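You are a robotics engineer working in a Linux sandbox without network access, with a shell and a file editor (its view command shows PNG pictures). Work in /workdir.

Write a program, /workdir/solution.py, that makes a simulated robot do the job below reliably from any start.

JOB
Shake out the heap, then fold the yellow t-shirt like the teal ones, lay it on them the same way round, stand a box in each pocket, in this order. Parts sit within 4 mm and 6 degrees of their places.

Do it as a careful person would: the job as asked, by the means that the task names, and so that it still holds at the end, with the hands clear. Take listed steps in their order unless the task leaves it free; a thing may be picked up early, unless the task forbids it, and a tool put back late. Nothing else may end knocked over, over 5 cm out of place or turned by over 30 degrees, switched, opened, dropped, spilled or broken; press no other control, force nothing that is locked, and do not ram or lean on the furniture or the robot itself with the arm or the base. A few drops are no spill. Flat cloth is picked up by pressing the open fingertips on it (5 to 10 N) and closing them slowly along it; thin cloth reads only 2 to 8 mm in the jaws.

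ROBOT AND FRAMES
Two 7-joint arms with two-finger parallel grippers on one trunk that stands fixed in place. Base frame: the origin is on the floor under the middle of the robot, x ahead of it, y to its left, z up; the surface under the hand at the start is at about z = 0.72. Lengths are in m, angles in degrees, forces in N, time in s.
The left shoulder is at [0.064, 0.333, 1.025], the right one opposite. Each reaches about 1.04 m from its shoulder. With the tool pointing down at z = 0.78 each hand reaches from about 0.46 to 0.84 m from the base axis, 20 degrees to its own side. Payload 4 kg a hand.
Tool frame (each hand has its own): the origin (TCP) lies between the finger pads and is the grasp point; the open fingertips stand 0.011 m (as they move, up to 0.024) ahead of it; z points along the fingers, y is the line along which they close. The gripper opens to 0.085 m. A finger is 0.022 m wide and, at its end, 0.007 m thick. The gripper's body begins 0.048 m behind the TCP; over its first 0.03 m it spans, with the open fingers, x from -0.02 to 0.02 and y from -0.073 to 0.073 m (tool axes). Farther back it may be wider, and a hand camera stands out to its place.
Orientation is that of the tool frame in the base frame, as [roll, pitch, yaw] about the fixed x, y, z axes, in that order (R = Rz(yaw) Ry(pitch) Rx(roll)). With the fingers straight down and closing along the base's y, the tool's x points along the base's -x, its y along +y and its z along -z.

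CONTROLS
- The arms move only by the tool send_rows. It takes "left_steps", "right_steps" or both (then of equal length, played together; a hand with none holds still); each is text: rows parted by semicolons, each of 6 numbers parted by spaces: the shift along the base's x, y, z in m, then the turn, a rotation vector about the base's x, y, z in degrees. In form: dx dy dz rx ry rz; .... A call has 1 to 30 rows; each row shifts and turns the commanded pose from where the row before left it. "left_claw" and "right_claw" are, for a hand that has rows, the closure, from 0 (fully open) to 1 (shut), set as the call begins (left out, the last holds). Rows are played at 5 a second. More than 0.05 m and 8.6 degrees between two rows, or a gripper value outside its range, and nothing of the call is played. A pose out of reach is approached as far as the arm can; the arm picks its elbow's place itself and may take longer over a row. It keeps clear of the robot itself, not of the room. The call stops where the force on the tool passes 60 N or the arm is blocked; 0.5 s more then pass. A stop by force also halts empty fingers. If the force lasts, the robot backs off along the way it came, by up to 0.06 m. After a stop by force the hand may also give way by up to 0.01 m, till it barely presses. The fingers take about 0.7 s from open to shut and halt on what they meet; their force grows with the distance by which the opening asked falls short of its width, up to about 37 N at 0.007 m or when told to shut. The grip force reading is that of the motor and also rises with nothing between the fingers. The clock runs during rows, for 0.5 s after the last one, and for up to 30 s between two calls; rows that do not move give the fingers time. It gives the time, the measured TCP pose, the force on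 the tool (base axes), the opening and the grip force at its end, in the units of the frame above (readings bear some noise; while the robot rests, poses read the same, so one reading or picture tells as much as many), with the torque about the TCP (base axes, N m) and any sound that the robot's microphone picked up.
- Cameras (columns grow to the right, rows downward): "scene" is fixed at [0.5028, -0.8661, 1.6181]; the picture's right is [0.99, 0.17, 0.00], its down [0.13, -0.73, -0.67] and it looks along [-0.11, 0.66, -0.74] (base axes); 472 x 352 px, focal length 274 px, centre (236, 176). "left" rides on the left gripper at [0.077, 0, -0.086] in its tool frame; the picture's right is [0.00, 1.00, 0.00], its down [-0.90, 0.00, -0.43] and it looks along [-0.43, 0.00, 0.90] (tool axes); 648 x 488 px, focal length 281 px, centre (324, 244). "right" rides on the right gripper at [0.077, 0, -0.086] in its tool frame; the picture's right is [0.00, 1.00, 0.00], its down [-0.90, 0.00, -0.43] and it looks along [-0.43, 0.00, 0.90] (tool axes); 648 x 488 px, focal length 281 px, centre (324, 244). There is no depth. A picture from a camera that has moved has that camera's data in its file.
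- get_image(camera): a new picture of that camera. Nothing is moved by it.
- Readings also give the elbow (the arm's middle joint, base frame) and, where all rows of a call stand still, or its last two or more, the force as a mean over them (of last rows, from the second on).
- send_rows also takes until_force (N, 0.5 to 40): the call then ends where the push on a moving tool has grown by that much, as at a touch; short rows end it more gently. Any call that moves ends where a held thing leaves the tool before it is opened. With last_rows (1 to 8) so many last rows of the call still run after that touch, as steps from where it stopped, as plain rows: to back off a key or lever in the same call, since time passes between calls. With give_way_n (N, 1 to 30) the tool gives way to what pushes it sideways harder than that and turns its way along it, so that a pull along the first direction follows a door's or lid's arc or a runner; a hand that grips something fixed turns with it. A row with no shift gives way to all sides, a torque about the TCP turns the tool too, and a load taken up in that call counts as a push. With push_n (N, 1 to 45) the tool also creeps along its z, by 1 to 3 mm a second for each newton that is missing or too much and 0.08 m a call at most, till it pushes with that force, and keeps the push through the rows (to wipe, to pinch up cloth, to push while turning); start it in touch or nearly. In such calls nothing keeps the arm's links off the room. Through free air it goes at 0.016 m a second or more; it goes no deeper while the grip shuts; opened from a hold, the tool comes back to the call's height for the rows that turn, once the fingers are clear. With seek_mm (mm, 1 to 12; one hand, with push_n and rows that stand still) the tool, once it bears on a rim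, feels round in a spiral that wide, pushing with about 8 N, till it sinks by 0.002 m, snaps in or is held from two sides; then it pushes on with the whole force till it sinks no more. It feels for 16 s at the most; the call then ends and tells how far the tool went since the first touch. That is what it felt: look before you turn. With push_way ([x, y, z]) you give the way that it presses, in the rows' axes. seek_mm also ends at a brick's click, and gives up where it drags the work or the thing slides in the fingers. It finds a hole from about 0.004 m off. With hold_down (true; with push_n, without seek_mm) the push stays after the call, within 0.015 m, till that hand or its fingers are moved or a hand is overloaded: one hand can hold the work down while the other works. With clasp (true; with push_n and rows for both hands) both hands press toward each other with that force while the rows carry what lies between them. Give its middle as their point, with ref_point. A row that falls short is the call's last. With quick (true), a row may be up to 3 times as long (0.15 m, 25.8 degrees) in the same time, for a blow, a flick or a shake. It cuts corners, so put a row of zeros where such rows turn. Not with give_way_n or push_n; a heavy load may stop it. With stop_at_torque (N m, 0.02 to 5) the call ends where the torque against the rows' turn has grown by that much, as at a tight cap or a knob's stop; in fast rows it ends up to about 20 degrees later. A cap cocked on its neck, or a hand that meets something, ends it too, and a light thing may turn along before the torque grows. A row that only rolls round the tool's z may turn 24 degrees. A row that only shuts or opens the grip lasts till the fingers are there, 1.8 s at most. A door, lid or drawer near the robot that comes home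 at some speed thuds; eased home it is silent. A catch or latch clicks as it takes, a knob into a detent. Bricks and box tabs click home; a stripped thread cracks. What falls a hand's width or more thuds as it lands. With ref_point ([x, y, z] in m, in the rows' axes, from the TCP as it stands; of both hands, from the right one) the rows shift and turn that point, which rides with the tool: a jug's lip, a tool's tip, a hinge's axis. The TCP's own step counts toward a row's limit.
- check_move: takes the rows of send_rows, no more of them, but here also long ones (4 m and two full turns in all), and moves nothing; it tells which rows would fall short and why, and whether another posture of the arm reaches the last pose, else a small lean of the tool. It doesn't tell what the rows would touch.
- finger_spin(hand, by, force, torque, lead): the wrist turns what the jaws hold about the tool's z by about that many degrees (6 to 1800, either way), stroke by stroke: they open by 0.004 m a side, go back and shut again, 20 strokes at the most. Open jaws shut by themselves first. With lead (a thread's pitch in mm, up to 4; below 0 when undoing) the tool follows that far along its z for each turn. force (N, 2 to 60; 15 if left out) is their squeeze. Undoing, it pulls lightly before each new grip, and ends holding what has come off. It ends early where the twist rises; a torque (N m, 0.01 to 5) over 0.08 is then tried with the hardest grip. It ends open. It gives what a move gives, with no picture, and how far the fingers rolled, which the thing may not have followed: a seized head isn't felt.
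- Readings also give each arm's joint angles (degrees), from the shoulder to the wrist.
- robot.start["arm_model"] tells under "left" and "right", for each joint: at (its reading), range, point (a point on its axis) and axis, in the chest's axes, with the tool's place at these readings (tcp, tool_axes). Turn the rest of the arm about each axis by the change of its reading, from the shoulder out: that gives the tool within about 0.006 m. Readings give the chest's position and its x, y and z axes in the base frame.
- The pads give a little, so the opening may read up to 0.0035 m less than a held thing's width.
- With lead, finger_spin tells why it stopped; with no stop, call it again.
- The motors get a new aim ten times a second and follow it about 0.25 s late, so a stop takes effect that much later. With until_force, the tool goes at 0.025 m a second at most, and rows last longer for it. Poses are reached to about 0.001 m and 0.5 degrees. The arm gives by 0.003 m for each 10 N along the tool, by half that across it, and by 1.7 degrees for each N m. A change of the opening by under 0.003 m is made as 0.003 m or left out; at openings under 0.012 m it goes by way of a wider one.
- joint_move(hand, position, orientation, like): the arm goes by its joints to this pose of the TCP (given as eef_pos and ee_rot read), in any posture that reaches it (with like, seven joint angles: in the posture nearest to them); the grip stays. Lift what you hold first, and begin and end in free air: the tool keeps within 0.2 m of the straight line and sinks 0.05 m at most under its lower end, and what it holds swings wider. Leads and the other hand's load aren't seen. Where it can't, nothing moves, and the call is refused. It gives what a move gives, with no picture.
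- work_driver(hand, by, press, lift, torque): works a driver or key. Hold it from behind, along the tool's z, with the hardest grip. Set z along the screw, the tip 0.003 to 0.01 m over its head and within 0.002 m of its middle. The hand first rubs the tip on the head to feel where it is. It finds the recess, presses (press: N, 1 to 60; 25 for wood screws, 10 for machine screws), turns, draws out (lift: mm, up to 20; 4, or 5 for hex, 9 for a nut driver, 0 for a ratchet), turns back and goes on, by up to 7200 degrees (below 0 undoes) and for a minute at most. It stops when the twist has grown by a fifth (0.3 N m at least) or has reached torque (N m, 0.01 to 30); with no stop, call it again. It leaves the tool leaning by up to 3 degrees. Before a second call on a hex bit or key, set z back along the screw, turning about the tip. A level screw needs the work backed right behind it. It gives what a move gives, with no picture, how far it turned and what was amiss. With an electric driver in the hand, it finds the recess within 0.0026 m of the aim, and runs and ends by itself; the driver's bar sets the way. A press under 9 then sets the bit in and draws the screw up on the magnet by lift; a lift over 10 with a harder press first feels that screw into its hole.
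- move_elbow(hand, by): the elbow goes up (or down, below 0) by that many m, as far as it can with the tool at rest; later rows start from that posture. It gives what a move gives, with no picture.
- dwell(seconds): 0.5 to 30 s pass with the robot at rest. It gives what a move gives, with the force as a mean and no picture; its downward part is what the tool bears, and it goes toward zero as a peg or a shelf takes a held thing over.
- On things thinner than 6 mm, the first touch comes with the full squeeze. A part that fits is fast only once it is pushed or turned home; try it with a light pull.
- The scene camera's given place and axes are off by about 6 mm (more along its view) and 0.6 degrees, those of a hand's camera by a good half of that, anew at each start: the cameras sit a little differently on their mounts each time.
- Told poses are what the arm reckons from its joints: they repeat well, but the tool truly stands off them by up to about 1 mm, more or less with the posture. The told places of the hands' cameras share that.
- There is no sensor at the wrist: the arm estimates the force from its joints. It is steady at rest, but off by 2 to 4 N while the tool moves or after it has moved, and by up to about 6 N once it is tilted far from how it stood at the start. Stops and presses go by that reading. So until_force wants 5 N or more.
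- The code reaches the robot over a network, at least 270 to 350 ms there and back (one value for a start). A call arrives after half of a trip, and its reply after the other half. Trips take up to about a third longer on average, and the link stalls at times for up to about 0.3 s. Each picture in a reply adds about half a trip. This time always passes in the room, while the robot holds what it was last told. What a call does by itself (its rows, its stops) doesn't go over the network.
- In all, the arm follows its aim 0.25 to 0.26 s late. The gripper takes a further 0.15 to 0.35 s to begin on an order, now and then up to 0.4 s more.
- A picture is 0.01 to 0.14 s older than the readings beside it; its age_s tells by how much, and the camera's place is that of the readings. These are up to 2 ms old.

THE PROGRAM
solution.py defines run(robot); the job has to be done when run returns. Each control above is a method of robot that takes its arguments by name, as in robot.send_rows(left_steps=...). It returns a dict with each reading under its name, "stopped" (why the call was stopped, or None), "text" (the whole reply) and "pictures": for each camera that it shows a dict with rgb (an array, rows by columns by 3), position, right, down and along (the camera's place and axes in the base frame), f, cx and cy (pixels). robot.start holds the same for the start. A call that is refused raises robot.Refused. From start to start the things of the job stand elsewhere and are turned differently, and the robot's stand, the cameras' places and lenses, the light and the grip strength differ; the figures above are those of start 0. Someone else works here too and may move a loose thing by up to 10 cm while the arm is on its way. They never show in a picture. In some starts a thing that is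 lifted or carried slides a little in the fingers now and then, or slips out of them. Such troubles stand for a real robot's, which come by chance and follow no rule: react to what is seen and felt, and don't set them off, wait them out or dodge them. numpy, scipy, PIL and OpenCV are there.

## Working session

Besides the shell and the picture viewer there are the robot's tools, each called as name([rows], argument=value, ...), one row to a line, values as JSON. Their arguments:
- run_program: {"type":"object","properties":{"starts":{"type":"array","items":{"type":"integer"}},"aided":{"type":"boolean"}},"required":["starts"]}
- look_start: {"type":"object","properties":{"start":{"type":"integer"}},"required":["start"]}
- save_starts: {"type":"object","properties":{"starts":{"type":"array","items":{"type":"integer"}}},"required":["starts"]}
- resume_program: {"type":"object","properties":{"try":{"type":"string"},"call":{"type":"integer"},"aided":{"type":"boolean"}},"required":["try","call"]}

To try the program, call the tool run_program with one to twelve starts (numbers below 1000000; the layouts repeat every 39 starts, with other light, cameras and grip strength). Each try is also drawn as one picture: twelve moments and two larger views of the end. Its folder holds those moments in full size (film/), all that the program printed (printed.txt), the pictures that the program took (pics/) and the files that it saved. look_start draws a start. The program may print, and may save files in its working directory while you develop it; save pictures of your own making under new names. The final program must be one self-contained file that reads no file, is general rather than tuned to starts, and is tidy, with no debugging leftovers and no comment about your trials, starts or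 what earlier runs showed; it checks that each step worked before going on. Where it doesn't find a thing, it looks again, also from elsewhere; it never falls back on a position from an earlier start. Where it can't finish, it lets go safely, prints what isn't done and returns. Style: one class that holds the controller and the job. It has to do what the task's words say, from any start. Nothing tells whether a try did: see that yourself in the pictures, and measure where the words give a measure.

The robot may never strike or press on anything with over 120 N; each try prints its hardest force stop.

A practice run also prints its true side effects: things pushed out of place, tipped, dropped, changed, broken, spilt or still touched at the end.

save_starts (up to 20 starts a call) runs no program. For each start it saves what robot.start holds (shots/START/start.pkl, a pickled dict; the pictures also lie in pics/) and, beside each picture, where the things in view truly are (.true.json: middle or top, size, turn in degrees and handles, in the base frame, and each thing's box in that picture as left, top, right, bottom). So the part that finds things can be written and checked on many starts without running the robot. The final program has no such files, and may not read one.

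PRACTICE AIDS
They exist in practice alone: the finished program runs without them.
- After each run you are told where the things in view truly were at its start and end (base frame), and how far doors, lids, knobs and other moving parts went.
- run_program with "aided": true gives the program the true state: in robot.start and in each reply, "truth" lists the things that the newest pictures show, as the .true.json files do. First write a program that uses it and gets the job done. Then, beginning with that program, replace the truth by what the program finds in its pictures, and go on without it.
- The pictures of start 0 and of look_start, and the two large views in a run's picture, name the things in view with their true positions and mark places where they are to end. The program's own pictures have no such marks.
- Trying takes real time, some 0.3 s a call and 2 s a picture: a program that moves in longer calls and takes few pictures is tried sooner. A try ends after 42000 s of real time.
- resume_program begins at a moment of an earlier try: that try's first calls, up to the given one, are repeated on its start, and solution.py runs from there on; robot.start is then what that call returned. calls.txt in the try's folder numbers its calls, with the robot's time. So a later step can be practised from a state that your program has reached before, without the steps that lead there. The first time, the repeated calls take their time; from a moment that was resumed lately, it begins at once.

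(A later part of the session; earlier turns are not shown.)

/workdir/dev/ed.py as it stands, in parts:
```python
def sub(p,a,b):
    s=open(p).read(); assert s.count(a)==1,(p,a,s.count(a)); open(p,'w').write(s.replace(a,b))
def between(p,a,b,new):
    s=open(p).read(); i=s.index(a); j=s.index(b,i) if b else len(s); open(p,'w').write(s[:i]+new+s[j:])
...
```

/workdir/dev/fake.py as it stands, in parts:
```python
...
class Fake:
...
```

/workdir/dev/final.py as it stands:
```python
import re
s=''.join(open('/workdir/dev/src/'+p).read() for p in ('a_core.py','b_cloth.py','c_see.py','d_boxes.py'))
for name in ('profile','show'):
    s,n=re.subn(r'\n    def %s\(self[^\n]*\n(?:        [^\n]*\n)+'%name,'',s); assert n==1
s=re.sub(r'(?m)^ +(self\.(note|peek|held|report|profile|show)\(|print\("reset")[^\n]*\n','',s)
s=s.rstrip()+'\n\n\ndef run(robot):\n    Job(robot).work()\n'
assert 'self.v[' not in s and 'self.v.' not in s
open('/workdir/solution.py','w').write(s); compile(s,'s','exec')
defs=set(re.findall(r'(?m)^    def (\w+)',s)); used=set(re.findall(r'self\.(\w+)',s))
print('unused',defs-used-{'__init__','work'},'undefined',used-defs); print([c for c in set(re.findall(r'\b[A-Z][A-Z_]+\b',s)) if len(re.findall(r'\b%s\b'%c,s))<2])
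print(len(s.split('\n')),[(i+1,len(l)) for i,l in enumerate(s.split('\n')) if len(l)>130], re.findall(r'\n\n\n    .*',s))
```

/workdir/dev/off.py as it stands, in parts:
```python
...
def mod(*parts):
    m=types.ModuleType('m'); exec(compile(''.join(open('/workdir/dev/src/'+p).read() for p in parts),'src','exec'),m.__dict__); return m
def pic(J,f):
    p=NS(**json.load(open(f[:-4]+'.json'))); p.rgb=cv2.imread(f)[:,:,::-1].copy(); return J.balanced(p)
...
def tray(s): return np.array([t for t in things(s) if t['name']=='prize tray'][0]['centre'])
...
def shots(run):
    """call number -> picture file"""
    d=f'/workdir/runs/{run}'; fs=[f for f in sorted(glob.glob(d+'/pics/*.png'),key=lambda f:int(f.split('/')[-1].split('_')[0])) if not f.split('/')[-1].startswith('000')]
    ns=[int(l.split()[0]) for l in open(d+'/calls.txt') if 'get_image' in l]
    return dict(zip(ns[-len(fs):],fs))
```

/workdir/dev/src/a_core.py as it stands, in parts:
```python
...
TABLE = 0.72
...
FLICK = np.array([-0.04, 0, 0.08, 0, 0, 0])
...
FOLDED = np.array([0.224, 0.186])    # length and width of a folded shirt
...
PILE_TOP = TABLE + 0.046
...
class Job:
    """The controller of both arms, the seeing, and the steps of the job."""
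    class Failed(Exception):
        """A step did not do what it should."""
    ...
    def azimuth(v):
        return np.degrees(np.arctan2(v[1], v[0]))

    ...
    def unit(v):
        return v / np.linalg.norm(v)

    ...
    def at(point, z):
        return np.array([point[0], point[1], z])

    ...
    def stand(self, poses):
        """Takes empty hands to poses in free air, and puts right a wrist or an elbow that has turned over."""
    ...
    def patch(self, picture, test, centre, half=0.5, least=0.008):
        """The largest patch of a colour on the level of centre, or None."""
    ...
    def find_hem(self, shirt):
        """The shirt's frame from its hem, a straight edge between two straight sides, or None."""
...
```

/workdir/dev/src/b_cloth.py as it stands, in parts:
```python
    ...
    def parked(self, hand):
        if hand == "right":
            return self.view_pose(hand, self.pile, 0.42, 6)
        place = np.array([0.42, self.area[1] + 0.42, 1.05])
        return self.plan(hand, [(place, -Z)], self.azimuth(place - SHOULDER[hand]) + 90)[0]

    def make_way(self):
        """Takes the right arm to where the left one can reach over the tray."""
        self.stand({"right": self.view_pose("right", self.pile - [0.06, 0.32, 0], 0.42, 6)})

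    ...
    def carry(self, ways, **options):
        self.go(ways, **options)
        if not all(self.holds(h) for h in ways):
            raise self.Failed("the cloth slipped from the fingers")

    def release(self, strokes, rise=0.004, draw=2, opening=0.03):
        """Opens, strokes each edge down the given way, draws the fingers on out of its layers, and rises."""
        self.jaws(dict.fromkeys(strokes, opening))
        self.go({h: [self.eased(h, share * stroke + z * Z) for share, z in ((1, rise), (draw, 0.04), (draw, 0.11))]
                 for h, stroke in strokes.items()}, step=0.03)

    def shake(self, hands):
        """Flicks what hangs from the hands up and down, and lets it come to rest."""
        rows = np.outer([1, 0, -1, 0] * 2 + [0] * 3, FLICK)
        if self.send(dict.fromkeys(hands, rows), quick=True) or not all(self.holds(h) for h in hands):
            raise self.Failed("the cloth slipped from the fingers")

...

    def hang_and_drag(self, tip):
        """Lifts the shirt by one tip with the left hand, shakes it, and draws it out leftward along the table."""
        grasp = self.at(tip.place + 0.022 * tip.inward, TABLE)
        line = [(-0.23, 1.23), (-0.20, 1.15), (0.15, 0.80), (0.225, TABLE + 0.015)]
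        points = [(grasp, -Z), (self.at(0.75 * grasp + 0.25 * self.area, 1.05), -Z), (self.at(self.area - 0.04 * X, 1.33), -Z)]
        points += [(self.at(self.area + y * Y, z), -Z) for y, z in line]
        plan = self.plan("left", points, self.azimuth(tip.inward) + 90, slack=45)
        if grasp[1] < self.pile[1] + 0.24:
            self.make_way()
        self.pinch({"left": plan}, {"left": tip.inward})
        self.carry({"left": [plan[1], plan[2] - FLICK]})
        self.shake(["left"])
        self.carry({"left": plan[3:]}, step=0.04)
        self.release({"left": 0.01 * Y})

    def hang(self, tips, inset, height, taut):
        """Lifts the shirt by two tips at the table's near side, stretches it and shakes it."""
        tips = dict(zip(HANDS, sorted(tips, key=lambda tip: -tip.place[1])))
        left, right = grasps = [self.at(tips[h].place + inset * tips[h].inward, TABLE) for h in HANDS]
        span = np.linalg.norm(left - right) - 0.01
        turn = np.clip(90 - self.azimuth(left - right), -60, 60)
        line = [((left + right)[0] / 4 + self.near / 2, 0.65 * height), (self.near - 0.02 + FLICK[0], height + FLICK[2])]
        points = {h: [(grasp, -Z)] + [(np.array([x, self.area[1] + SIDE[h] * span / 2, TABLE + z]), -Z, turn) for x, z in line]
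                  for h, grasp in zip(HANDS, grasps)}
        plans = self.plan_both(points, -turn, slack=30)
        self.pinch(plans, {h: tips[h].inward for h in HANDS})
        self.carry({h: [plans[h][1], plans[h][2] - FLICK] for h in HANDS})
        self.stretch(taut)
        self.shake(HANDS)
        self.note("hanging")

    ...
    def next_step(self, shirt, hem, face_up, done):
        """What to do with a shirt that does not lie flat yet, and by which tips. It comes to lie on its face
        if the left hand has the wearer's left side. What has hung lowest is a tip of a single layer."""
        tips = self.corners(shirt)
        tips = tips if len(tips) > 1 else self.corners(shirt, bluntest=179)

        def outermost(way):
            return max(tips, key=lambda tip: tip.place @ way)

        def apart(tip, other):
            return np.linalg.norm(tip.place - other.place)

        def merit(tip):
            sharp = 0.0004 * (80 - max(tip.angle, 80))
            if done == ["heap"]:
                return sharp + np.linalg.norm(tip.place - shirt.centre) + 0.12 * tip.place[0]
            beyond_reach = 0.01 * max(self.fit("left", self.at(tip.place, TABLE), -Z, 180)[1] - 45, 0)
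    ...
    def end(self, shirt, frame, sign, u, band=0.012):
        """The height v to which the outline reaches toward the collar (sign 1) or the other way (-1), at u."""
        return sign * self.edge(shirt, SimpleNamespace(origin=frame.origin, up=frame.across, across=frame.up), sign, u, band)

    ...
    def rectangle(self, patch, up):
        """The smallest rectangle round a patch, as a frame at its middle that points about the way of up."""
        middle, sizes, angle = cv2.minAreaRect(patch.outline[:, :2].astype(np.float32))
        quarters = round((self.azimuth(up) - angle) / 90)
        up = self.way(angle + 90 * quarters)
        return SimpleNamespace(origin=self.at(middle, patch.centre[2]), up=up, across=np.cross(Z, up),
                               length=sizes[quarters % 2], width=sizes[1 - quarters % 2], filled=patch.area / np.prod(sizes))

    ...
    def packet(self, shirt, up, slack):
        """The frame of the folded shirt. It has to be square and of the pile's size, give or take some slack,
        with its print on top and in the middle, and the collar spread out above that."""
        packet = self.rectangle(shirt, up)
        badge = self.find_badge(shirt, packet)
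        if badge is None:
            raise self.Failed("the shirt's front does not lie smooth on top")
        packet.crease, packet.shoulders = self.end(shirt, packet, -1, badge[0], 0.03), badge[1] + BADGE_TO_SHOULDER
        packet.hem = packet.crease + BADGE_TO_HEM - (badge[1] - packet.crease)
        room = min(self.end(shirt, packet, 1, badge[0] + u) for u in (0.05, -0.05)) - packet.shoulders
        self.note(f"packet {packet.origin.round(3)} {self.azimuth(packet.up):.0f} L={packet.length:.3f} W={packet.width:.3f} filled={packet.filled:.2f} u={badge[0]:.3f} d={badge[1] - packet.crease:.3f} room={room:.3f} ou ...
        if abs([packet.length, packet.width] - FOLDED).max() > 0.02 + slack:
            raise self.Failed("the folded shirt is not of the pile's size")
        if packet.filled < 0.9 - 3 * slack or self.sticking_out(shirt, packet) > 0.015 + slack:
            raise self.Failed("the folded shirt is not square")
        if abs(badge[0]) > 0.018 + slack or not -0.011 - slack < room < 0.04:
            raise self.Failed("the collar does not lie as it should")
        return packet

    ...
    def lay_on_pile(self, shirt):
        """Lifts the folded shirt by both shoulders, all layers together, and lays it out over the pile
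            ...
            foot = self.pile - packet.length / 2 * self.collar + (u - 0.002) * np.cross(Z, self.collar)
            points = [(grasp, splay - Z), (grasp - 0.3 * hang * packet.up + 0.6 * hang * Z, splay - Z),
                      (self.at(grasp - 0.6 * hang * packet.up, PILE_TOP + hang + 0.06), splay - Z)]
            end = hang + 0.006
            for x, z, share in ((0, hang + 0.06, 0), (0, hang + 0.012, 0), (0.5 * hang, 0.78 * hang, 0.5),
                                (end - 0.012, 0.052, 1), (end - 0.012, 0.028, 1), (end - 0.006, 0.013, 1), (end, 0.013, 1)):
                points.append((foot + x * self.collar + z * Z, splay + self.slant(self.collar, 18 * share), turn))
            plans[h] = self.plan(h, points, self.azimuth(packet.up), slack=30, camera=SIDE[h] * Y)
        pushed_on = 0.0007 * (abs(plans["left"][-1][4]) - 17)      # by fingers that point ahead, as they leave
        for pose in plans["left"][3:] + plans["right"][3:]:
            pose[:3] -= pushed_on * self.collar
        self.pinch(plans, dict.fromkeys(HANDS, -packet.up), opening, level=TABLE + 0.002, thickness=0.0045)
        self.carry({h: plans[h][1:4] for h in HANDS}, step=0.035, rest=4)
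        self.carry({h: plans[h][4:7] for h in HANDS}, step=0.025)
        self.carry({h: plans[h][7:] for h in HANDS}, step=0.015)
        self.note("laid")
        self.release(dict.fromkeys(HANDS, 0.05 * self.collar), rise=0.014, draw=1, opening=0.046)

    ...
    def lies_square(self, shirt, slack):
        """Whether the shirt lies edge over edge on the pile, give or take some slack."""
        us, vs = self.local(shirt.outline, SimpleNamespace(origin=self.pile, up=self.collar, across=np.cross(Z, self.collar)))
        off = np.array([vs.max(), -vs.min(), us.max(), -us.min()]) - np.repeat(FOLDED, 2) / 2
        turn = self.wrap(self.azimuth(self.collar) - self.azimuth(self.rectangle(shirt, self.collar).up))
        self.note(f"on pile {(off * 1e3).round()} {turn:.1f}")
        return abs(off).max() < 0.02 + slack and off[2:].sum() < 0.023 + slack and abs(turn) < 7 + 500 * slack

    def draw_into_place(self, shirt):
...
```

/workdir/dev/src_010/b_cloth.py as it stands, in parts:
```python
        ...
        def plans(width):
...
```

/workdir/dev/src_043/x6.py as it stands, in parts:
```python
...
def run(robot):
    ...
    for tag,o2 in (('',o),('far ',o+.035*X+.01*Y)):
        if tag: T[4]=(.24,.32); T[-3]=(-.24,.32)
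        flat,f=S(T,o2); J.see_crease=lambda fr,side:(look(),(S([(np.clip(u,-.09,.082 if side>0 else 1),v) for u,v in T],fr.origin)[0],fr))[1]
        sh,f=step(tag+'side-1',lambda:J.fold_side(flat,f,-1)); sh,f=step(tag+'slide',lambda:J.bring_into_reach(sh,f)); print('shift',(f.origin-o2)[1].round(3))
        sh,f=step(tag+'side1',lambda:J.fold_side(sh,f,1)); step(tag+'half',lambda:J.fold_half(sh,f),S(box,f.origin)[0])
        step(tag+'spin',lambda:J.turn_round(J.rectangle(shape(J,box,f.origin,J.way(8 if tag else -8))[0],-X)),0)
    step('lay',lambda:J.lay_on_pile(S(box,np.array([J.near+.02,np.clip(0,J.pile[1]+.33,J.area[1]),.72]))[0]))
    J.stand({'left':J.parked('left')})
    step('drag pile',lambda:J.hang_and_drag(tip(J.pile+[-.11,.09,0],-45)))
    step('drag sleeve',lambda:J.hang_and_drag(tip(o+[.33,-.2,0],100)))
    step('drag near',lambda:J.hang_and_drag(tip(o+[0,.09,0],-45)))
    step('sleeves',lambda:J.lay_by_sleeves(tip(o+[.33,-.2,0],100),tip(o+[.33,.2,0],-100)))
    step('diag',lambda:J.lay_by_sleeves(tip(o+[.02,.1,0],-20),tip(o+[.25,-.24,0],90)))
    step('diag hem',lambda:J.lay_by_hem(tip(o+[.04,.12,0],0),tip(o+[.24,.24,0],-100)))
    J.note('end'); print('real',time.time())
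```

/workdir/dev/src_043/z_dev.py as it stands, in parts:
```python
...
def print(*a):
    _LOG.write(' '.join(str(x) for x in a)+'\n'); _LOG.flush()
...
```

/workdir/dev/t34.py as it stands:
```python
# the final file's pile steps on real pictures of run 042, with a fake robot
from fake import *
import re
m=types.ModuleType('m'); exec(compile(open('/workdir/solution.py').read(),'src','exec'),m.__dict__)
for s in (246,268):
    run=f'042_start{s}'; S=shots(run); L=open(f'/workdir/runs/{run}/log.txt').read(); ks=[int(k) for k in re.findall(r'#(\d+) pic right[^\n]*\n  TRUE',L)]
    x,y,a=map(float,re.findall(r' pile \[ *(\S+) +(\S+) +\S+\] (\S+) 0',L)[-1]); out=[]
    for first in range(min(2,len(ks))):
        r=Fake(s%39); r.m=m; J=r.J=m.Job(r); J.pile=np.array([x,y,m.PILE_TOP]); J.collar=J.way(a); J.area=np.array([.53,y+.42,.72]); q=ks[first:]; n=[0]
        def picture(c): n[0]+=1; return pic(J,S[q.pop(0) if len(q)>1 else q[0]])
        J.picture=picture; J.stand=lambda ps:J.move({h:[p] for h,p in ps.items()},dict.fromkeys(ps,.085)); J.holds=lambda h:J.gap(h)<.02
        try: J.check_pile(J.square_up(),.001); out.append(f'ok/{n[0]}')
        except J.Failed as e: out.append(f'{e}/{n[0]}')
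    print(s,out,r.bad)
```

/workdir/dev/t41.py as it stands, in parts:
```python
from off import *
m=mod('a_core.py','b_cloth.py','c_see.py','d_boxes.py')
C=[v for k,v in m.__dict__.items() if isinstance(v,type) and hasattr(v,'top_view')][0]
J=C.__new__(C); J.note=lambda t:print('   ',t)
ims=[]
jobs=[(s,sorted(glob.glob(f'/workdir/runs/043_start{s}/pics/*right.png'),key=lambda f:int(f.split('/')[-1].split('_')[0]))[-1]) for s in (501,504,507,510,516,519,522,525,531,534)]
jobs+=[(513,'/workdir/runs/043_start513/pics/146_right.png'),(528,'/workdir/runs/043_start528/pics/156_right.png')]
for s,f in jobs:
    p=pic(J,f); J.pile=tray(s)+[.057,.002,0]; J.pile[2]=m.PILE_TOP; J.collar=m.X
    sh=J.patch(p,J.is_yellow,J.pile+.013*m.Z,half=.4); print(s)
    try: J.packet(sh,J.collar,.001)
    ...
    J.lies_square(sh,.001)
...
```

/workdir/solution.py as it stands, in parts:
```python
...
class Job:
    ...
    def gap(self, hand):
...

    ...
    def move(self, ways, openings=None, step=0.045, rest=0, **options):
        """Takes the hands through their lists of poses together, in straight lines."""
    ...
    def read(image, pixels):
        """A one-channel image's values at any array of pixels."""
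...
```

View /workdir/runs/043_start525/film/04_283s.png

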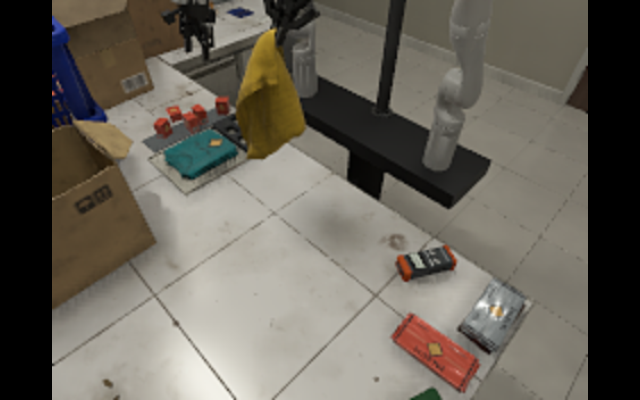

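```bash
cd /workdir/dev; grep -n "def crowding(" -B14 -A16 src/a_core.py; grep -n "def fit(" -A24 src/a_core.py; cat > t42.py <<'E'
from fake import *
m=mod('a_core.py','b_cloth.py','c_see.py','d_boxes.py')
s=525; r=Fake(s%39); r.m=m; J=r.J=m.Job(r); J.note=lambda t:0; t=tray(s)
J.pile=np.array([t[0]+.057,t[1],m.PILE_TOP]); J.collar=m.X; front=J.pile[0]-.255; J.near=float(np.clip(.31,front+.005,front+.04)); J.area=np.array([J.near+.22,np.clip(.15,J.pile[1]+.4,J.pile[1]+.45),m.TABLE])
p=pic(J,'/workdir/runs/043_start525/pics/107_left.png'); sh=J.patch(p,J.is_yellow,J.area+.003*m.Z,half=.7); hem=J.find_hem(sh)
step,tips=J.next_step(sh,hem,False,['drag','sleeves']); print(step,[(x.place.round(3),round(J.azimuth(x.inward))) for x in tips],bool(hem))
def pinch(plans,*a):
    for h in plans: print(h,np.round(plans[h],2).tolist())
    raise SystemExit
J.pinch=pinch; {'hem':J.lay_by_hem,'sleeves':J.lay_by_sleeves}[step](*tips)
E
python3 t42.py
```

```text
136-
137-        elbow, wrist = self.limbs(hand, tcp, axes)
138-        x, y, z = in_tool(wrist - elbow)
139-        bend = np.degrees(np.arctan2(np.hypot(x, y), z))
140-        roll = np.arctan2(-y, x) * (bend > 32)
141-        twist = np.arctan2(-in_tool(wrist * [1, 1, 0])[1], in_tool(np.cross(wrist, Z))[1])
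142-        return np.linalg.norm(wrist, axis=-1), bend, np.degrees(np.where(abs(roll) > abs(twist), roll, twist))
143-
144-    def rearing(self, hand, tcp, axes):
145-        """Zero unless the upper arm stands nearly upright, where the shoulder is apt to turn over."""
146-        elbow, wrist = self.limbs(hand, tcp, axes)
147-        ahead = (elbow * wrist)[..., :2].sum(-1) / np.linalg.norm(wrist[..., :2], axis=-1)
148-        return 1000 * np.maximum(0.1 - ahead, 0)
149-
150:    def crowding(self, hand, tcp, axes, rival):
151-        """Zero where the arm keeps well clear of the other one, whose hand has the pose `rival`."""
152-        def arm(h, tcp, axes):
153-            elbow, wrist = self.limbs(h, tcp, axes)
154-            joints = [0.4 * elbow, elbow, wrist, wrist + 0.25 * axes[..., 2]]
155-            return SHOULDER[h] + np.concatenate([np.linspace(a, b, 5, False) for a, b in zip(joints, joints[1:])])
156-
157-        own, other = arm(hand, tcp, axes), arm(OTHER[hand], rival[:3], self.frame(rival[3:]))
158-        apart = cdist(own.reshape(-1, 3), other).min(1).reshape(own.shape[:-1]).min(0)
159-        return 1000 * np.maximum(ARM_ROOM - apart, 0) + 100 * np.maximum(ARM_ROOM + 0.035 - apart, 0)
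160-
161-    def strain(self, hand, tcp, axes):
162-        """Zero where the arm reaches the pose with room to spare, clear of the table, of the
163-        robot's trunk and of the tall things that stand behind the tray and to its right."""
164-        distance, bend, roll = self.posture(hand, tcp, axes)
165-        camera, wrist = tcp + axes @ CAMERA, tcp - WRIST * axes[..., 2]
166-        excess = [1000 * (distance - 0.708), 1000 * (0.262 - distance), 3 * (bend - 108), abs(roll) - 160,
174:    def fit(self, hand, place, wish, yaw, level=False, rival=None):
175-        """The pose with the fingertips at place that leans from the wished finger direction no more than
176-        the arm's reach demands, and its cost. With level, the jaws keep the wish's own tilt if they can."""
177-        tilt, lean = (g.ravel() for g in np.meshgrid(np.arange(-60, 61, 3.0), np.arange(-66, 67, 3.0)))
178-        angles = np.c_[np.full_like(tilt, yaw), tilt, lean]
179-        axes = self.frame(angles)
180-        tcp = place - TIP * axes[..., 2]
181-        tcp[:, 2] = place[2] + self.finger_drop(axes, 0)
182-        cost = np.degrees(np.arccos(np.clip(axes[..., 2] @ self.unit(wish), -1, 1))) + 100 * self.strain(hand, tcp, axes)
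183-        if level:
184-            cost += 30 * abs(tilt - 3 * round(np.degrees(np.arcsin(self.unit(wish) @ self.way(yaw + 90))) / 3))
185-        if rival is not None:
186-            cost += 6 * self.crowding(hand, tcp, axes, rival)
187-        k = np.argmin(cost)
188-        return np.r_[tcp[k], angles[k]], cost[k] + 0.05 * abs(self.posture(hand, tcp[k], axes[k])[2])
189-
190-    def plan(self, hand, points, closing, slack=0, camera=None, flip=False, rivals=None):
191-        """Poses that take the fingertips through points of (place, wished finger direction[, turn]).
192-        The jaws close along the azimuth `closing`, give or take `slack`; `camera` is its better side.
193-        Where the cloth is flipped, jaws that begin askew end askew the other way.
194-        Rivals are the other hand's poses at the same moments."""
195-        options = []
196-        for offset in np.arange(-slack, slack + 1, 15.0):
197-            for yaw in (closing + offset - 90, closing + offset + 90):
198-                yaws = np.linspace(yaw, yaw - 2 * offset * flip, len(points))
hem [(array([0.462, 0.268, 0.723]), -29), (array([0.618, 0.366, 0.723]), -82)] False
left [[0.62, 0.34, 0.74, -148.35, 0.0, 0.0], [0.46, 0.23, 1.05, -90.0, 0.0, 0.0], [0.3, 0.23, 1.29, -90.0, 12.0, 3.0]]
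right [[0.48, 0.25, 0.75, 31.65, 0.0, 12.0], [0.46, 0.07, 1.05, 90.0, 0.0, 12.0], [0.3, 0.07, 1.3, 90.0, -9.0, 12.0]]
```

```bash
cd /workdir/dev; cat > t43.py <<'E'
# first-lay offsets against the left hand's tilt
from fake import *
m=mod('a_core.py','b_cloth.py','c_see.py','d_boxes.py')
rows=[]
for d in sorted(glob.glob('/workdir/runs/04[23]_start*')):
    s=int(d.split('start')[1]); r=Fake(s%39); r.m=m; J=r.J=m.Job(r); J.note=lambda t:0; t=tray(s)
    J.pile=np.array([t[0]+.057,t[1]+.002,m.PILE_TOP]); J.collar=m.X; front=J.pile[0]-.255; J.near=float(np.clip(.31,front+.005,front+.04)); J.area=np.array([J.near+.22,np.clip(.15,J.pile[1]+.4,J.pile[1]+.45),m.TABLE])
    fs=sorted(glob.glob(d+'/pics/*.png'),key=lambda f:int(f.split('/')[-1].split('_')[0])); N=[int(f.split('/')[-1].split('_')[0]) for f in fs]
    for i in range(len(fs)-2):
        if N[i]>60 and 'left' in fs[i] and 'right' in fs[i+1] and 'right' in fs[i+2] and N[i+1]-N[i]<=3 and 8<N[i+2]-N[i+1]<20:
            te=J.patch(pic(J,fs[i+1]),J.is_teal,J.pile-.008*m.Z,half=.4,least=.02); sh=J.patch(pic(J,fs[i+2]),J.is_yellow,J.pile+.013*m.Z,half=.4)
            if not te or not sh: continue
            te=J.rectangle(te,m.X); pk=J.rectangle(sh,m.X); out={}
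            def pinch(plans,*a,**k): out.update(plans); raise J.Failed('')
            J.pinch=pinch; J.find_pile=lambda *a:0
            try: J.lay_on_pile(J.patch(pic(J,fs[i]),J.is_yellow,J.area+.013*m.Z,half=.5))
            except J.Failed: pass
            if not out: continue
            e=[J.end(sh,te,sg,u) -sg*.107 for sg in(-1,1) for u in (.06,-.06)]
            rows.append((abs(out['left'][-1][4]),s,t[:2].round(2).tolist(),out['left'][-1][3:].round().tolist(),(1e3*(pk.origin-te.origin)[:2]).round().tolist(),round(J.azimuth(pk.up)-J.azimuth(te.up),1),'crease LR, collar LR',(1e3*np.array(e)).round().tolist()))
for r in sorted(rows): print(*r)
E
time python3 t43.py
```

```text
18.0 234 [0.46, -0.33] [-90.0, 18.0, 6.0] [-7.0, -1.0] 1.7 crease LR, collar LR [-5.0, -3.0, -10.0, -13.0]
18.0 246 [0.51, -0.23] [-90.0, 18.0, 6.0] [-2.0, 0.0] 0.9 crease LR, collar LR [7.0, 3.0, -13.0, -7.0]
18.0 247 [0.46, -0.23] [-90.0, 18.0, 6.0] [13.0, 3.0] -3.9 crease LR, collar LR [15.0, 8.0, 19.0, -2.0]
18.0 266 [0.56, -0.18] [-90.0, 18.0, 6.0] [-1.0, -0.0] 2.9 crease LR, collar LR [1.0, 7.0, -9.0, -2.0]
18.0 268 [0.51, -0.23] [-90.0, 18.0, 6.0] [0.0, 0.0] -0.1 crease LR, collar LR [7.0, 5.0, -11.0, -5.0]
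18.0 271 [0.41, -0.38] [-90.0, 18.0, 9.0] [5.0, 5.0] -6.1 crease LR, collar LR [14.0, 3.0, 6.0, -4.0]
18.0 272 [0.46, -0.28] [-90.0, 18.0, 6.0] [-5.0, -1.0] 0.1 crease LR, collar LR [-7.0, -7.0, -10.0, -11.0]
18.0 501 [0.51, -0.23] [-90.0, 18.0, 6.0] [26.0, -13.0] 11.2 crease LR, collar LR [22.0, 35.0, 12.0, 18.0]
18.0 507 [0.46, -0.33] [-90.0, 18.0, 6.0] [-3.0, -1.0] -1.1 crease LR, collar LR [-3.0, -5.0, -10.0, -4.0]
18.0 510 [0.51, -0.28] [-90.0, 18.0, 6.0] [10.0, 1.0] -6.1 crease LR, collar LR [21.0, 8.0, 9.0, -2.0]
18.0 513 [0.41, -0.38] [-90.0, 18.0, 6.0] [-3.0, -8.0] -4.9 crease LR, collar LR [-6.0, -9.0, -17.0, -2.0]
18.0 513 [0.41, -0.38] [-90.0, 18.0, 9.0] [-10.0, -0.0] -2.2 crease LR, collar LR [-2.0, -9.0, -12.0, -15.0]
18.0 513 [0.41, -0.38] [-90.0, 18.0, 9.0] [-2.0, -6.0] -0.7 crease LR, collar LR [-4.0, -3.0, -9.0, 0.0]
18.0 516 [0.46, -0.28] [-90.0, 18.0, 6.0] [9.0, 7.0] -5.4 crease LR, collar LR [14.0, 2.0, 12.0, 7.0]
18.0 519 [0.51, -0.23] [-90.0, 18.0, 6.0] [0.0, 2.0] 0.5 crease LR, collar LR [6.0, 7.0, -11.0, -3.0]
18.0 534 [0.51, -0.28] [-90.0, 18.0, 6.0] [-7.0, 2.0] 2.3 crease LR, collar LR [-8.0, 2.0, -10.0, -10.0]
21.0 504 [0.51, -0.33] [-90.0, 21.0, 9.0] [-6.0, 2.0] -4.1 crease LR, collar LR [5.0, -11.0, -7.0, -15.0]
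21.0 522 [0.56, -0.28] [-90.0, 21.0, 9.0] [-8.0, 1.0] 0.5 crease LR, collar LR [-2.0, -2.0, -14.0, -18.0]
21.0 525 [0.56, -0.28] [-90.0, 21.0, 9.0] [-0.0, -4.0] 0.6 crease LR, collar LR [3.0, 1.0, -1.0, -7.0]
21.0 525 [0.56, -0.28] [-90.0, 21.0, 9.0] [3.0, 4.0] -0.4 crease LR, collar LR [8.0, 6.0, -4.0, 1.0]
24.0 250 [0.56, -0.33] [-90.0, 24.0, 15.0] [-0.0, -4.0] -1.1 crease LR, collar LR [4.0, 2.0, -6.0, -13.0]
27.0 260 [0.51, -0.38] [-90.0, 27.0, 15.0] [2.0, -5.0] -2.4 crease LR, collar LR [10.0, 1.0, 2.0, -9.0]
30.0 531 [0.56, -0.38] [-90.0, 30.0, 21.0] [12.0, 2.0] -0.8 crease LR, collar LR [16.0, 9.0, 14.0, -1.0]
42.0 255 [0.46, -0.58] [-90.0, 42.0, 48.0] [-3.0, 3.0] -13.8 crease LR, collar LR [9.0, -11.0, 5.0, -15.0]
42.0 528 [0.46, -0.58] [-90.0, 42.0, 45.0] [-25.0, -8.0] -5.6 crease LR, collar LR [-12.0, -29.0, -21.0, -31.0]
45.0 528 [0.46, -0.58] [-90.0, 45.0, 45.0] [-18.0, -9.0] -3.7 crease LR, collar LR [-12.0, -17.0, -20.0, -20.0]
45.0 528 [0.46, -0.58] [-90.0, 45.0, 45.0] [4.0, -1.0] -14.5 crease LR, collar LR [15.0, -14.0, 14.0, -20.0]
48.0 528 [0.46, -0.58] [-90.0, 48.0, 42.0] [-19.0, -1.0] -8.5 crease LR, collar LR [-5.0, -26.0, -12.0, -35.0]
real	0m23.968s
user	0m23.301s
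sys	0m0.293s
```

```bash
cd /workdir/dev; python3 - <<'E'
from ed import *
between(B,'    def hang_and_drag(self, tip):','    def hang(self, tips','''    def hang_and_drag(self, tip):
        """Lifts the shirt by one tip, shakes it, and draws it out leftward along the table.
        The left hand does it, unless it would have to lean against the pile."""
        level = PILE_TOP if tip.place[2] > TABLE + 0.02 else TABLE
        grasp = self.at(tip.place + 0.022 * tip.inward, level)
        hand = "right" if grasp[1] < min(self.pile[1] + 0.14, -0.25) else "left"
        line = [(-0.23, 1.23), (-0.20, 1.15), (0.15, 0.80), (0.225, TABLE + 0.015)]
        points = [(grasp, -Z), (self.at(0.75 * grasp + 0.25 * self.area, 1.05), -Z), (self.at(self.area - 0.04 * X, 1.33), -Z)]
        points += [(self.at(self.area + y * Y, z), -Z) for y, z in line]
        plan = self.plan(hand, points, self.azimuth(tip.inward) + 90, slack=45)
        if hand == "right":
            self.stand({"left": self.parked("left")})
        elif grasp[1] < self.pile[1] + 0.24:
            self.make_way()
        self.pinch({hand: plan}, {hand: tip.inward}, level=level)
        self.carry({hand: [plan[1], plan[2] - FLICK]})
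        self.shake([hand])
        self.carry({hand: plan[3:]}, step=0.04)
        self.release({hand: 0.01 * Y})

''')
sub(B,'''        if the left hand has the wearer's left side. What has hung lowest is a tip of a single layer."""
''','''        if the left hand has the wearer's left side. What has hung lowest is a tip of a single layer.
        Off the pile it is taken well within the edges, where the fingers can't shove the teal ones."""
        on_pile = shirt.points[(abs(shirt.points - self.pile)[:, :2] < FOLDED / 2 - 0.018).all(1)]
        if len(on_pile) > 0.15 * len(shirt.points):
            place = on_pile[np.argmax(on_pile @ (Y - X))]
            return "drag", [SimpleNamespace(place=self.at(place, PILE_TOP), inward=self.unit(on_pile.mean(0) - place))]
''')
sub(B,'''        pushed_on = 0.0007 * (abs(plans["left"][-1][4]) - 17)      # by fingers that point ahead, as they leave
        for pose in plans["left"][3:] + plans["right"][3:]:
            pose[:3] -= pushed_on * self.collar
''','''        pushed_on = 0.0007 * (abs(plans["left"][-1][4]) - 17)      # by fingers that point ahead, as they leave
        for h, share in (("left", 1), ("right", 0.3)):
            for pose in plans[h][3:]:
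                pose[:3] -= share * pushed_on * self.collar
''')
sub(B,'packet.filled < 0.9 - 3 * slack','packet.filled < 0.89 - 1.5 * slack')
sub(B,'not -0.011 - slack < room < 0.04','not -0.018 - slack / 4 < room < 0.04')
sub(B,'''        return abs(off).max() < 0.02 + slack and off[2:].sum() < 0.023 + slack and abs(turn) < 7 + 500 * slack
''','''        narrow = off[2:].sum() < 0.023 + slack
        return abs(off).max() < 0.02 + slack and abs(turn) < (7 if narrow else 3) + 500 * slack
''')
E
sed -i "s/tip(J.pile+\[-.11,.09,0\],-45)/tip(J.pile+[-.094,.075,0],-39)/" src/x6.py
sed -n 1,60p src/a_core.py | grep -n "PILE_TOP\|TABLE"; grep -n "def patch" -A26 src/c_see.py; grep -n "def corners" -A22 src/c_see.py; time python3 t10.py 21,6,16,24,0,7,26,1,2,11,32,8 x6.py .15 | grep -v "side\|half\|slide\|shift" | cut -c1-200
```

```text
16:TABLE = 0.72
39:PILE_TOP = TABLE + 0.046
47:POCKET_DEPTH, POCKET_RIM = 0.022, TABLE + 0.026
50:CLEAR_HEIGHT = TABLE + 0.16         # of the TCP, over all that stands on the tray
51:CRATE_AHEAD, CRATE_TOP = 0.19, TABLE + 0.28    # from the pile's middle to the crate and the carton behind the tray
21
   [ 0.46 -0.58]
   diag hem lay_by_hem/release row 3/6 clear 0.136 Lh Rh
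   diag hem  row 1/14 clear 0.147 Lf Rf
   j2 43 [('hem', 'carry', 'r', -24), ('hem', 'shake', 'r', -24), ('diag hem', 'carry', 'r', -22), ('diag hem', 'shake', 'r', -22)]
6
   [ 0.41 -0.38]
   diag hem lay_by_hem/release row 3/6 clear 0.137 Lh Rh
   j2 47 [('hem', 'carry', 'l', -26), ('hem', 'shake', 'l', -26), ('diag', 'shake', 'l', -25), ('sleeves', 'shake', 'l', -23)]
16
   [ 0.56 -0.33]
   diag hem lay_by_hem/hang/carry row 14/30 clear 0.134 Lf Rf
   diag hem lay_by_hem/release row 3/6 clear 0.136 Lf Rf
   j2 24 [('hem', 'carry', 'l', -12), ('hem', 'shake', 'l', -12), ('diag hem', 'carry', 'l', -10), ('diag hem', 'shake', 'l', -10)]
24
   [ 0.56 -0.38]
   diag hem lay_by_hem/hang/carry row 15/30 clear 0.138 Lf Rf
   diag hem lay_by_hem/release row 3/6 clear 0.136 Lf Rf
   j2 29 [('hem', 'carry', 'l', -10), ('hem', 'shake', 'l', -10), ('sleeves', 'carry', 'l', -7), ('diag', 'carry', 'l', -7)]
0
   [ 0.46 -0.33]
   diag hem lay_by_hem/hang/carry row 15/30 clear 0.145 Lf Rf
   diag hem lay_by_hem/release row 3/6 clear 0.136 Lh Rh
   j2 35 [('hem', 'carry', 'l', -23), ('hem', 'shake', 'l', -23), ('diag hem', 'carry', 'l', -20), ('diag hem', 'shake', 'l', -20)]
7
   [ 0.46 -0.38]
   diag hem lay_by_hem/hang/carry row 15/30 clear 0.149 Lf Rf
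   diag hem lay_by_hem/release row 3/6 clear 0.136 Lh Rh
   j2 35 [('hem', 'carry', 'l', -18), ('hem', 'shake', 'l', -18), ('sleeves', 'shake', 'l', -16), ('diag', 'shake', 'l', -16)]
26
   [ 0.51 -0.38]
   diag hem lay_by_hem/hang/carry row 15/30 clear 0.148 Lf Rf
   diag hem lay_by_hem/release row 3/6 clear 0.136 Lf Rf
   j2 33 [('hem', 'carry', 'l', -17), ('hem', 'shake', 'l', -17), ('diag', 'shake', 'l', -14), ('diag', 'carry', 'l', -14)]
1
   [ 0.56 -0.28]
   diag hem lay_by_hem/hang/carry row 14/30 clear 0.130 Lf Rf
   diag hem lay_by_hem/release row 3/6 clear 0.136 Lh Rh
   diag hem  row 1/13 clear 0.150 Lf Rf
   j2 17 [('hem', 'shake', 'l', -15), ('hem', 'carry', 'l', -14), ('diag hem', 'shake', 'l', -12), ('diag hem', 'carry', 'l', -11)]
2
   [ 0.46 -0.08]
   diag hem lay_by_hem/hang/pinch row 28/30 clear 0.095 Lu Rf
   diag hem lay_by_hem/hang/pinch row 1/7 clear 0.103 Lu Rf
   diag hem lay_by_hem/hang/pinch/jaws row 1/1 clear 0.146 Lu Rf
   diag hem lay_by_hem/hang/pinch row 1/2 clear 0.142 Lu Rf
   diag hem lay_by_hem/hang/carry row 8/30 clear 0.081 Lu Rf
   diag hem lay_by_hem/release row 6/6 clear 0.136 Lf Rf
   j2 35 [('diag hem', 'carry', 'l', -23), ('diag hem', 'shake', 'l', -23), ('hem', 'carry', 'l', -18), ('hem', 'shake', 'l', -18)]
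11
   [ 0.61 -0.23]
   diag hem lay_by_hem/hang/carry row 15/30 clear 0.118 Lf Rf
   diag hem lay_by_hem/release row 3/6 clear 0.136 Lf Rf
   diag hem  row 1/13 clear 0.144 Lf Rf
   j2 15 [('hem', 'shake', 'l', -7), ('hem', 'carry', 'l', -5), ('diag hem', 'shake', 'l', -5), ('diag hem', 'carry', 'l', -4)]
32
   [ 0.56 -0.18]
   diag hem lay_by_hem/hang/carry row 18/30 clear 0.125 Lf Rf
   diag hem lay_by_hem/release row 3/6 clear 0.136 Lh Rh
   diag hem  row 1/13 clear 0.148 Lf Rf
   j2 17 [('hem', 'shake', 'l', -15), ('diag hem', 'shake', 'l', -15), ('hem', 'carry', 'l', -14), ('diag hem', 'carry', 'l', -14)]
8
   [ 0.46 -0.28]
   diag hem lay_by_hem/hang/carry row 15/30 clear 0.142 Lf Rf
   diag hem lay_by_hem/release row 3/6 clear 0.136 Lh Rh
   j2 34 [('hem', 'carry', 'l', -25), ('hem', 'shake', 'l', -25), ('diag hem', 'carry', 'l', -22), ('diag hem', 'shake', 'l', -22)]
real	2m11.915s
user	2m9.077s
sys	0m1.316s
```

```bash
cd /workdir/dev; python3 t41.py | grep -v "badge\|packet\|on pile" | tr '\n' ' '; python3 final.py; cat > t44.py <<'E'
from fake import *
m=types.ModuleType('m'); exec(compile(open('/workdir/solution.py').read(),'src','exec'),m.__dict__)
for s,n in ((513,'151_right'),(528,'161_right'),(525,'384_right'),(525,'049_left'),(525,'035_left')):
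    r=Fake(s%39); r.m=m; J=r.J=m.Job(r); t=tray(s)
    J.pile=np.array([t[0]+.057,t[1],m.PILE_TOP]); J.collar=m.X; front=J.pile[0]-.255; J.near=float(np.clip(.31,front+.005,front+.04)); J.area=np.array([J.near+.22,np.clip(.15,J.pile[1]+.4,J.pile[1]+.45),m.TABLE])
    J.stand=lambda ps:J.move({h:[p] for h,p in ps.items()},dict.fromkeys(ps,.085)); J.holds=lambda h:J.gap(h)<.02; J.stand({h:J.parked(h) for h in m.HANDS}); r.bad=[]
    p=pic(J,f'/workdir/runs/043_start{s}/pics/{n}.png'); sh=J.patch(p,J.is_yellow,J.at(J.pile if 'right' in n else J.area,.723),half=.7); hem=J.find_hem(sh)
    step,tips=J.next_step(sh,hem,False,['heap' if n[:3]=='035' else 'fold']); print(s,step,[((x.place-J.pile).round(3),round(J.azimuth(x.inward))) for x in tips],bool(hem))
    op=J.pinch
    def pinch(plans,*a,**k):
        for h in plans: print('  ',h,np.round(plans[h][0],3).tolist(),np.round(plans[h][-1],2).tolist(),k)
        op(plans,*a,**k)
    J.pinch=pinch; J.hang_and_drag(*tips); print('  ',r.bad)
E
python3 t44.py; python3 t34.py; python3 -m pyflakes ../solution.py 2>&1 | head -3; diff final_043.py ../solution.py | grep -c '^[<>]'; grep -n "note(\|profile(\|show(\|\"reset\|truth\|open(" ../solution.py
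```

```text
501 504 507 510 516 519 522 525 531 534 513 528 unused set() undefined {'robot', 'now', 'mount', 'near', 'first_block', 'collar', 'pile', 'gripping', 'block', 'area', 'chance', 'Failed'}
['CHAIN_APPROX_NONE', 'TM_CCOEFF_NORMED', 'ZXY', 'INTER_LINEAR', 'RETR_EXTERNAL']
1589 [] []
513 drag [(array([-0.094,  0.074,  0.   ]), -40)] False
   right [0.39, -0.32, 0.79, 140.178, 0.0, 0.0] [0.47, 0.29, 0.76, 140.18, -9.0, 0.0] {'level': 0.766}
   []
528 drag [(array([-0.094,  0.074,  0.   ]), -39)] False
   right [0.44, -0.52, 0.79, 141.359, 0.0, 0.0] [0.52, 0.1, 0.76, 141.36, 0.0, 0.0] {'level': 0.766}
   []
525 drag [(array([-0.094,  0.074,  0.   ]), -39)] False
   left [0.538, -0.218, 0.791, 141.491, 0.0, -6.0] [0.59, 0.38, 0.76, 141.49, 0.0, 0.0] {'level': 0.766}
   []
525 drag [(array([-0.076,  0.66 , -0.043]), -42)] False
   left [0.557, 0.365, 0.743, 138.044, 0.0, 0.0] [0.59, 0.38, 0.76, 138.04, 0.0, 0.0] {'level': 0.72}
   []
525 drag [(array([ 0.327,  0.828, -0.043]), 161)] False
   left [0.908, 0.56, 0.744, 160.919, 0.0, -48.0] [0.59, 0.38, 0.76, 160.92, 0.0, 0.0] {'level': 0.72}
   []
246 ['ok/1', 'ok/2'] [('', 'right', [0.52, -0.34, 1.02], 0.554, 74, 172)]
268 ['ok/1', "the folded shirt is not of the pile's size/3"] [('', 'right', [0.53, -0.33, 1.0], 0.545, 71, 173)]
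python3.13: No module named pyflakes
42
```

```bash
cd /workdir; cp solution.py dev/final_044.py; cp -r dev/src dev/src_044
```

```text
(no output)
```

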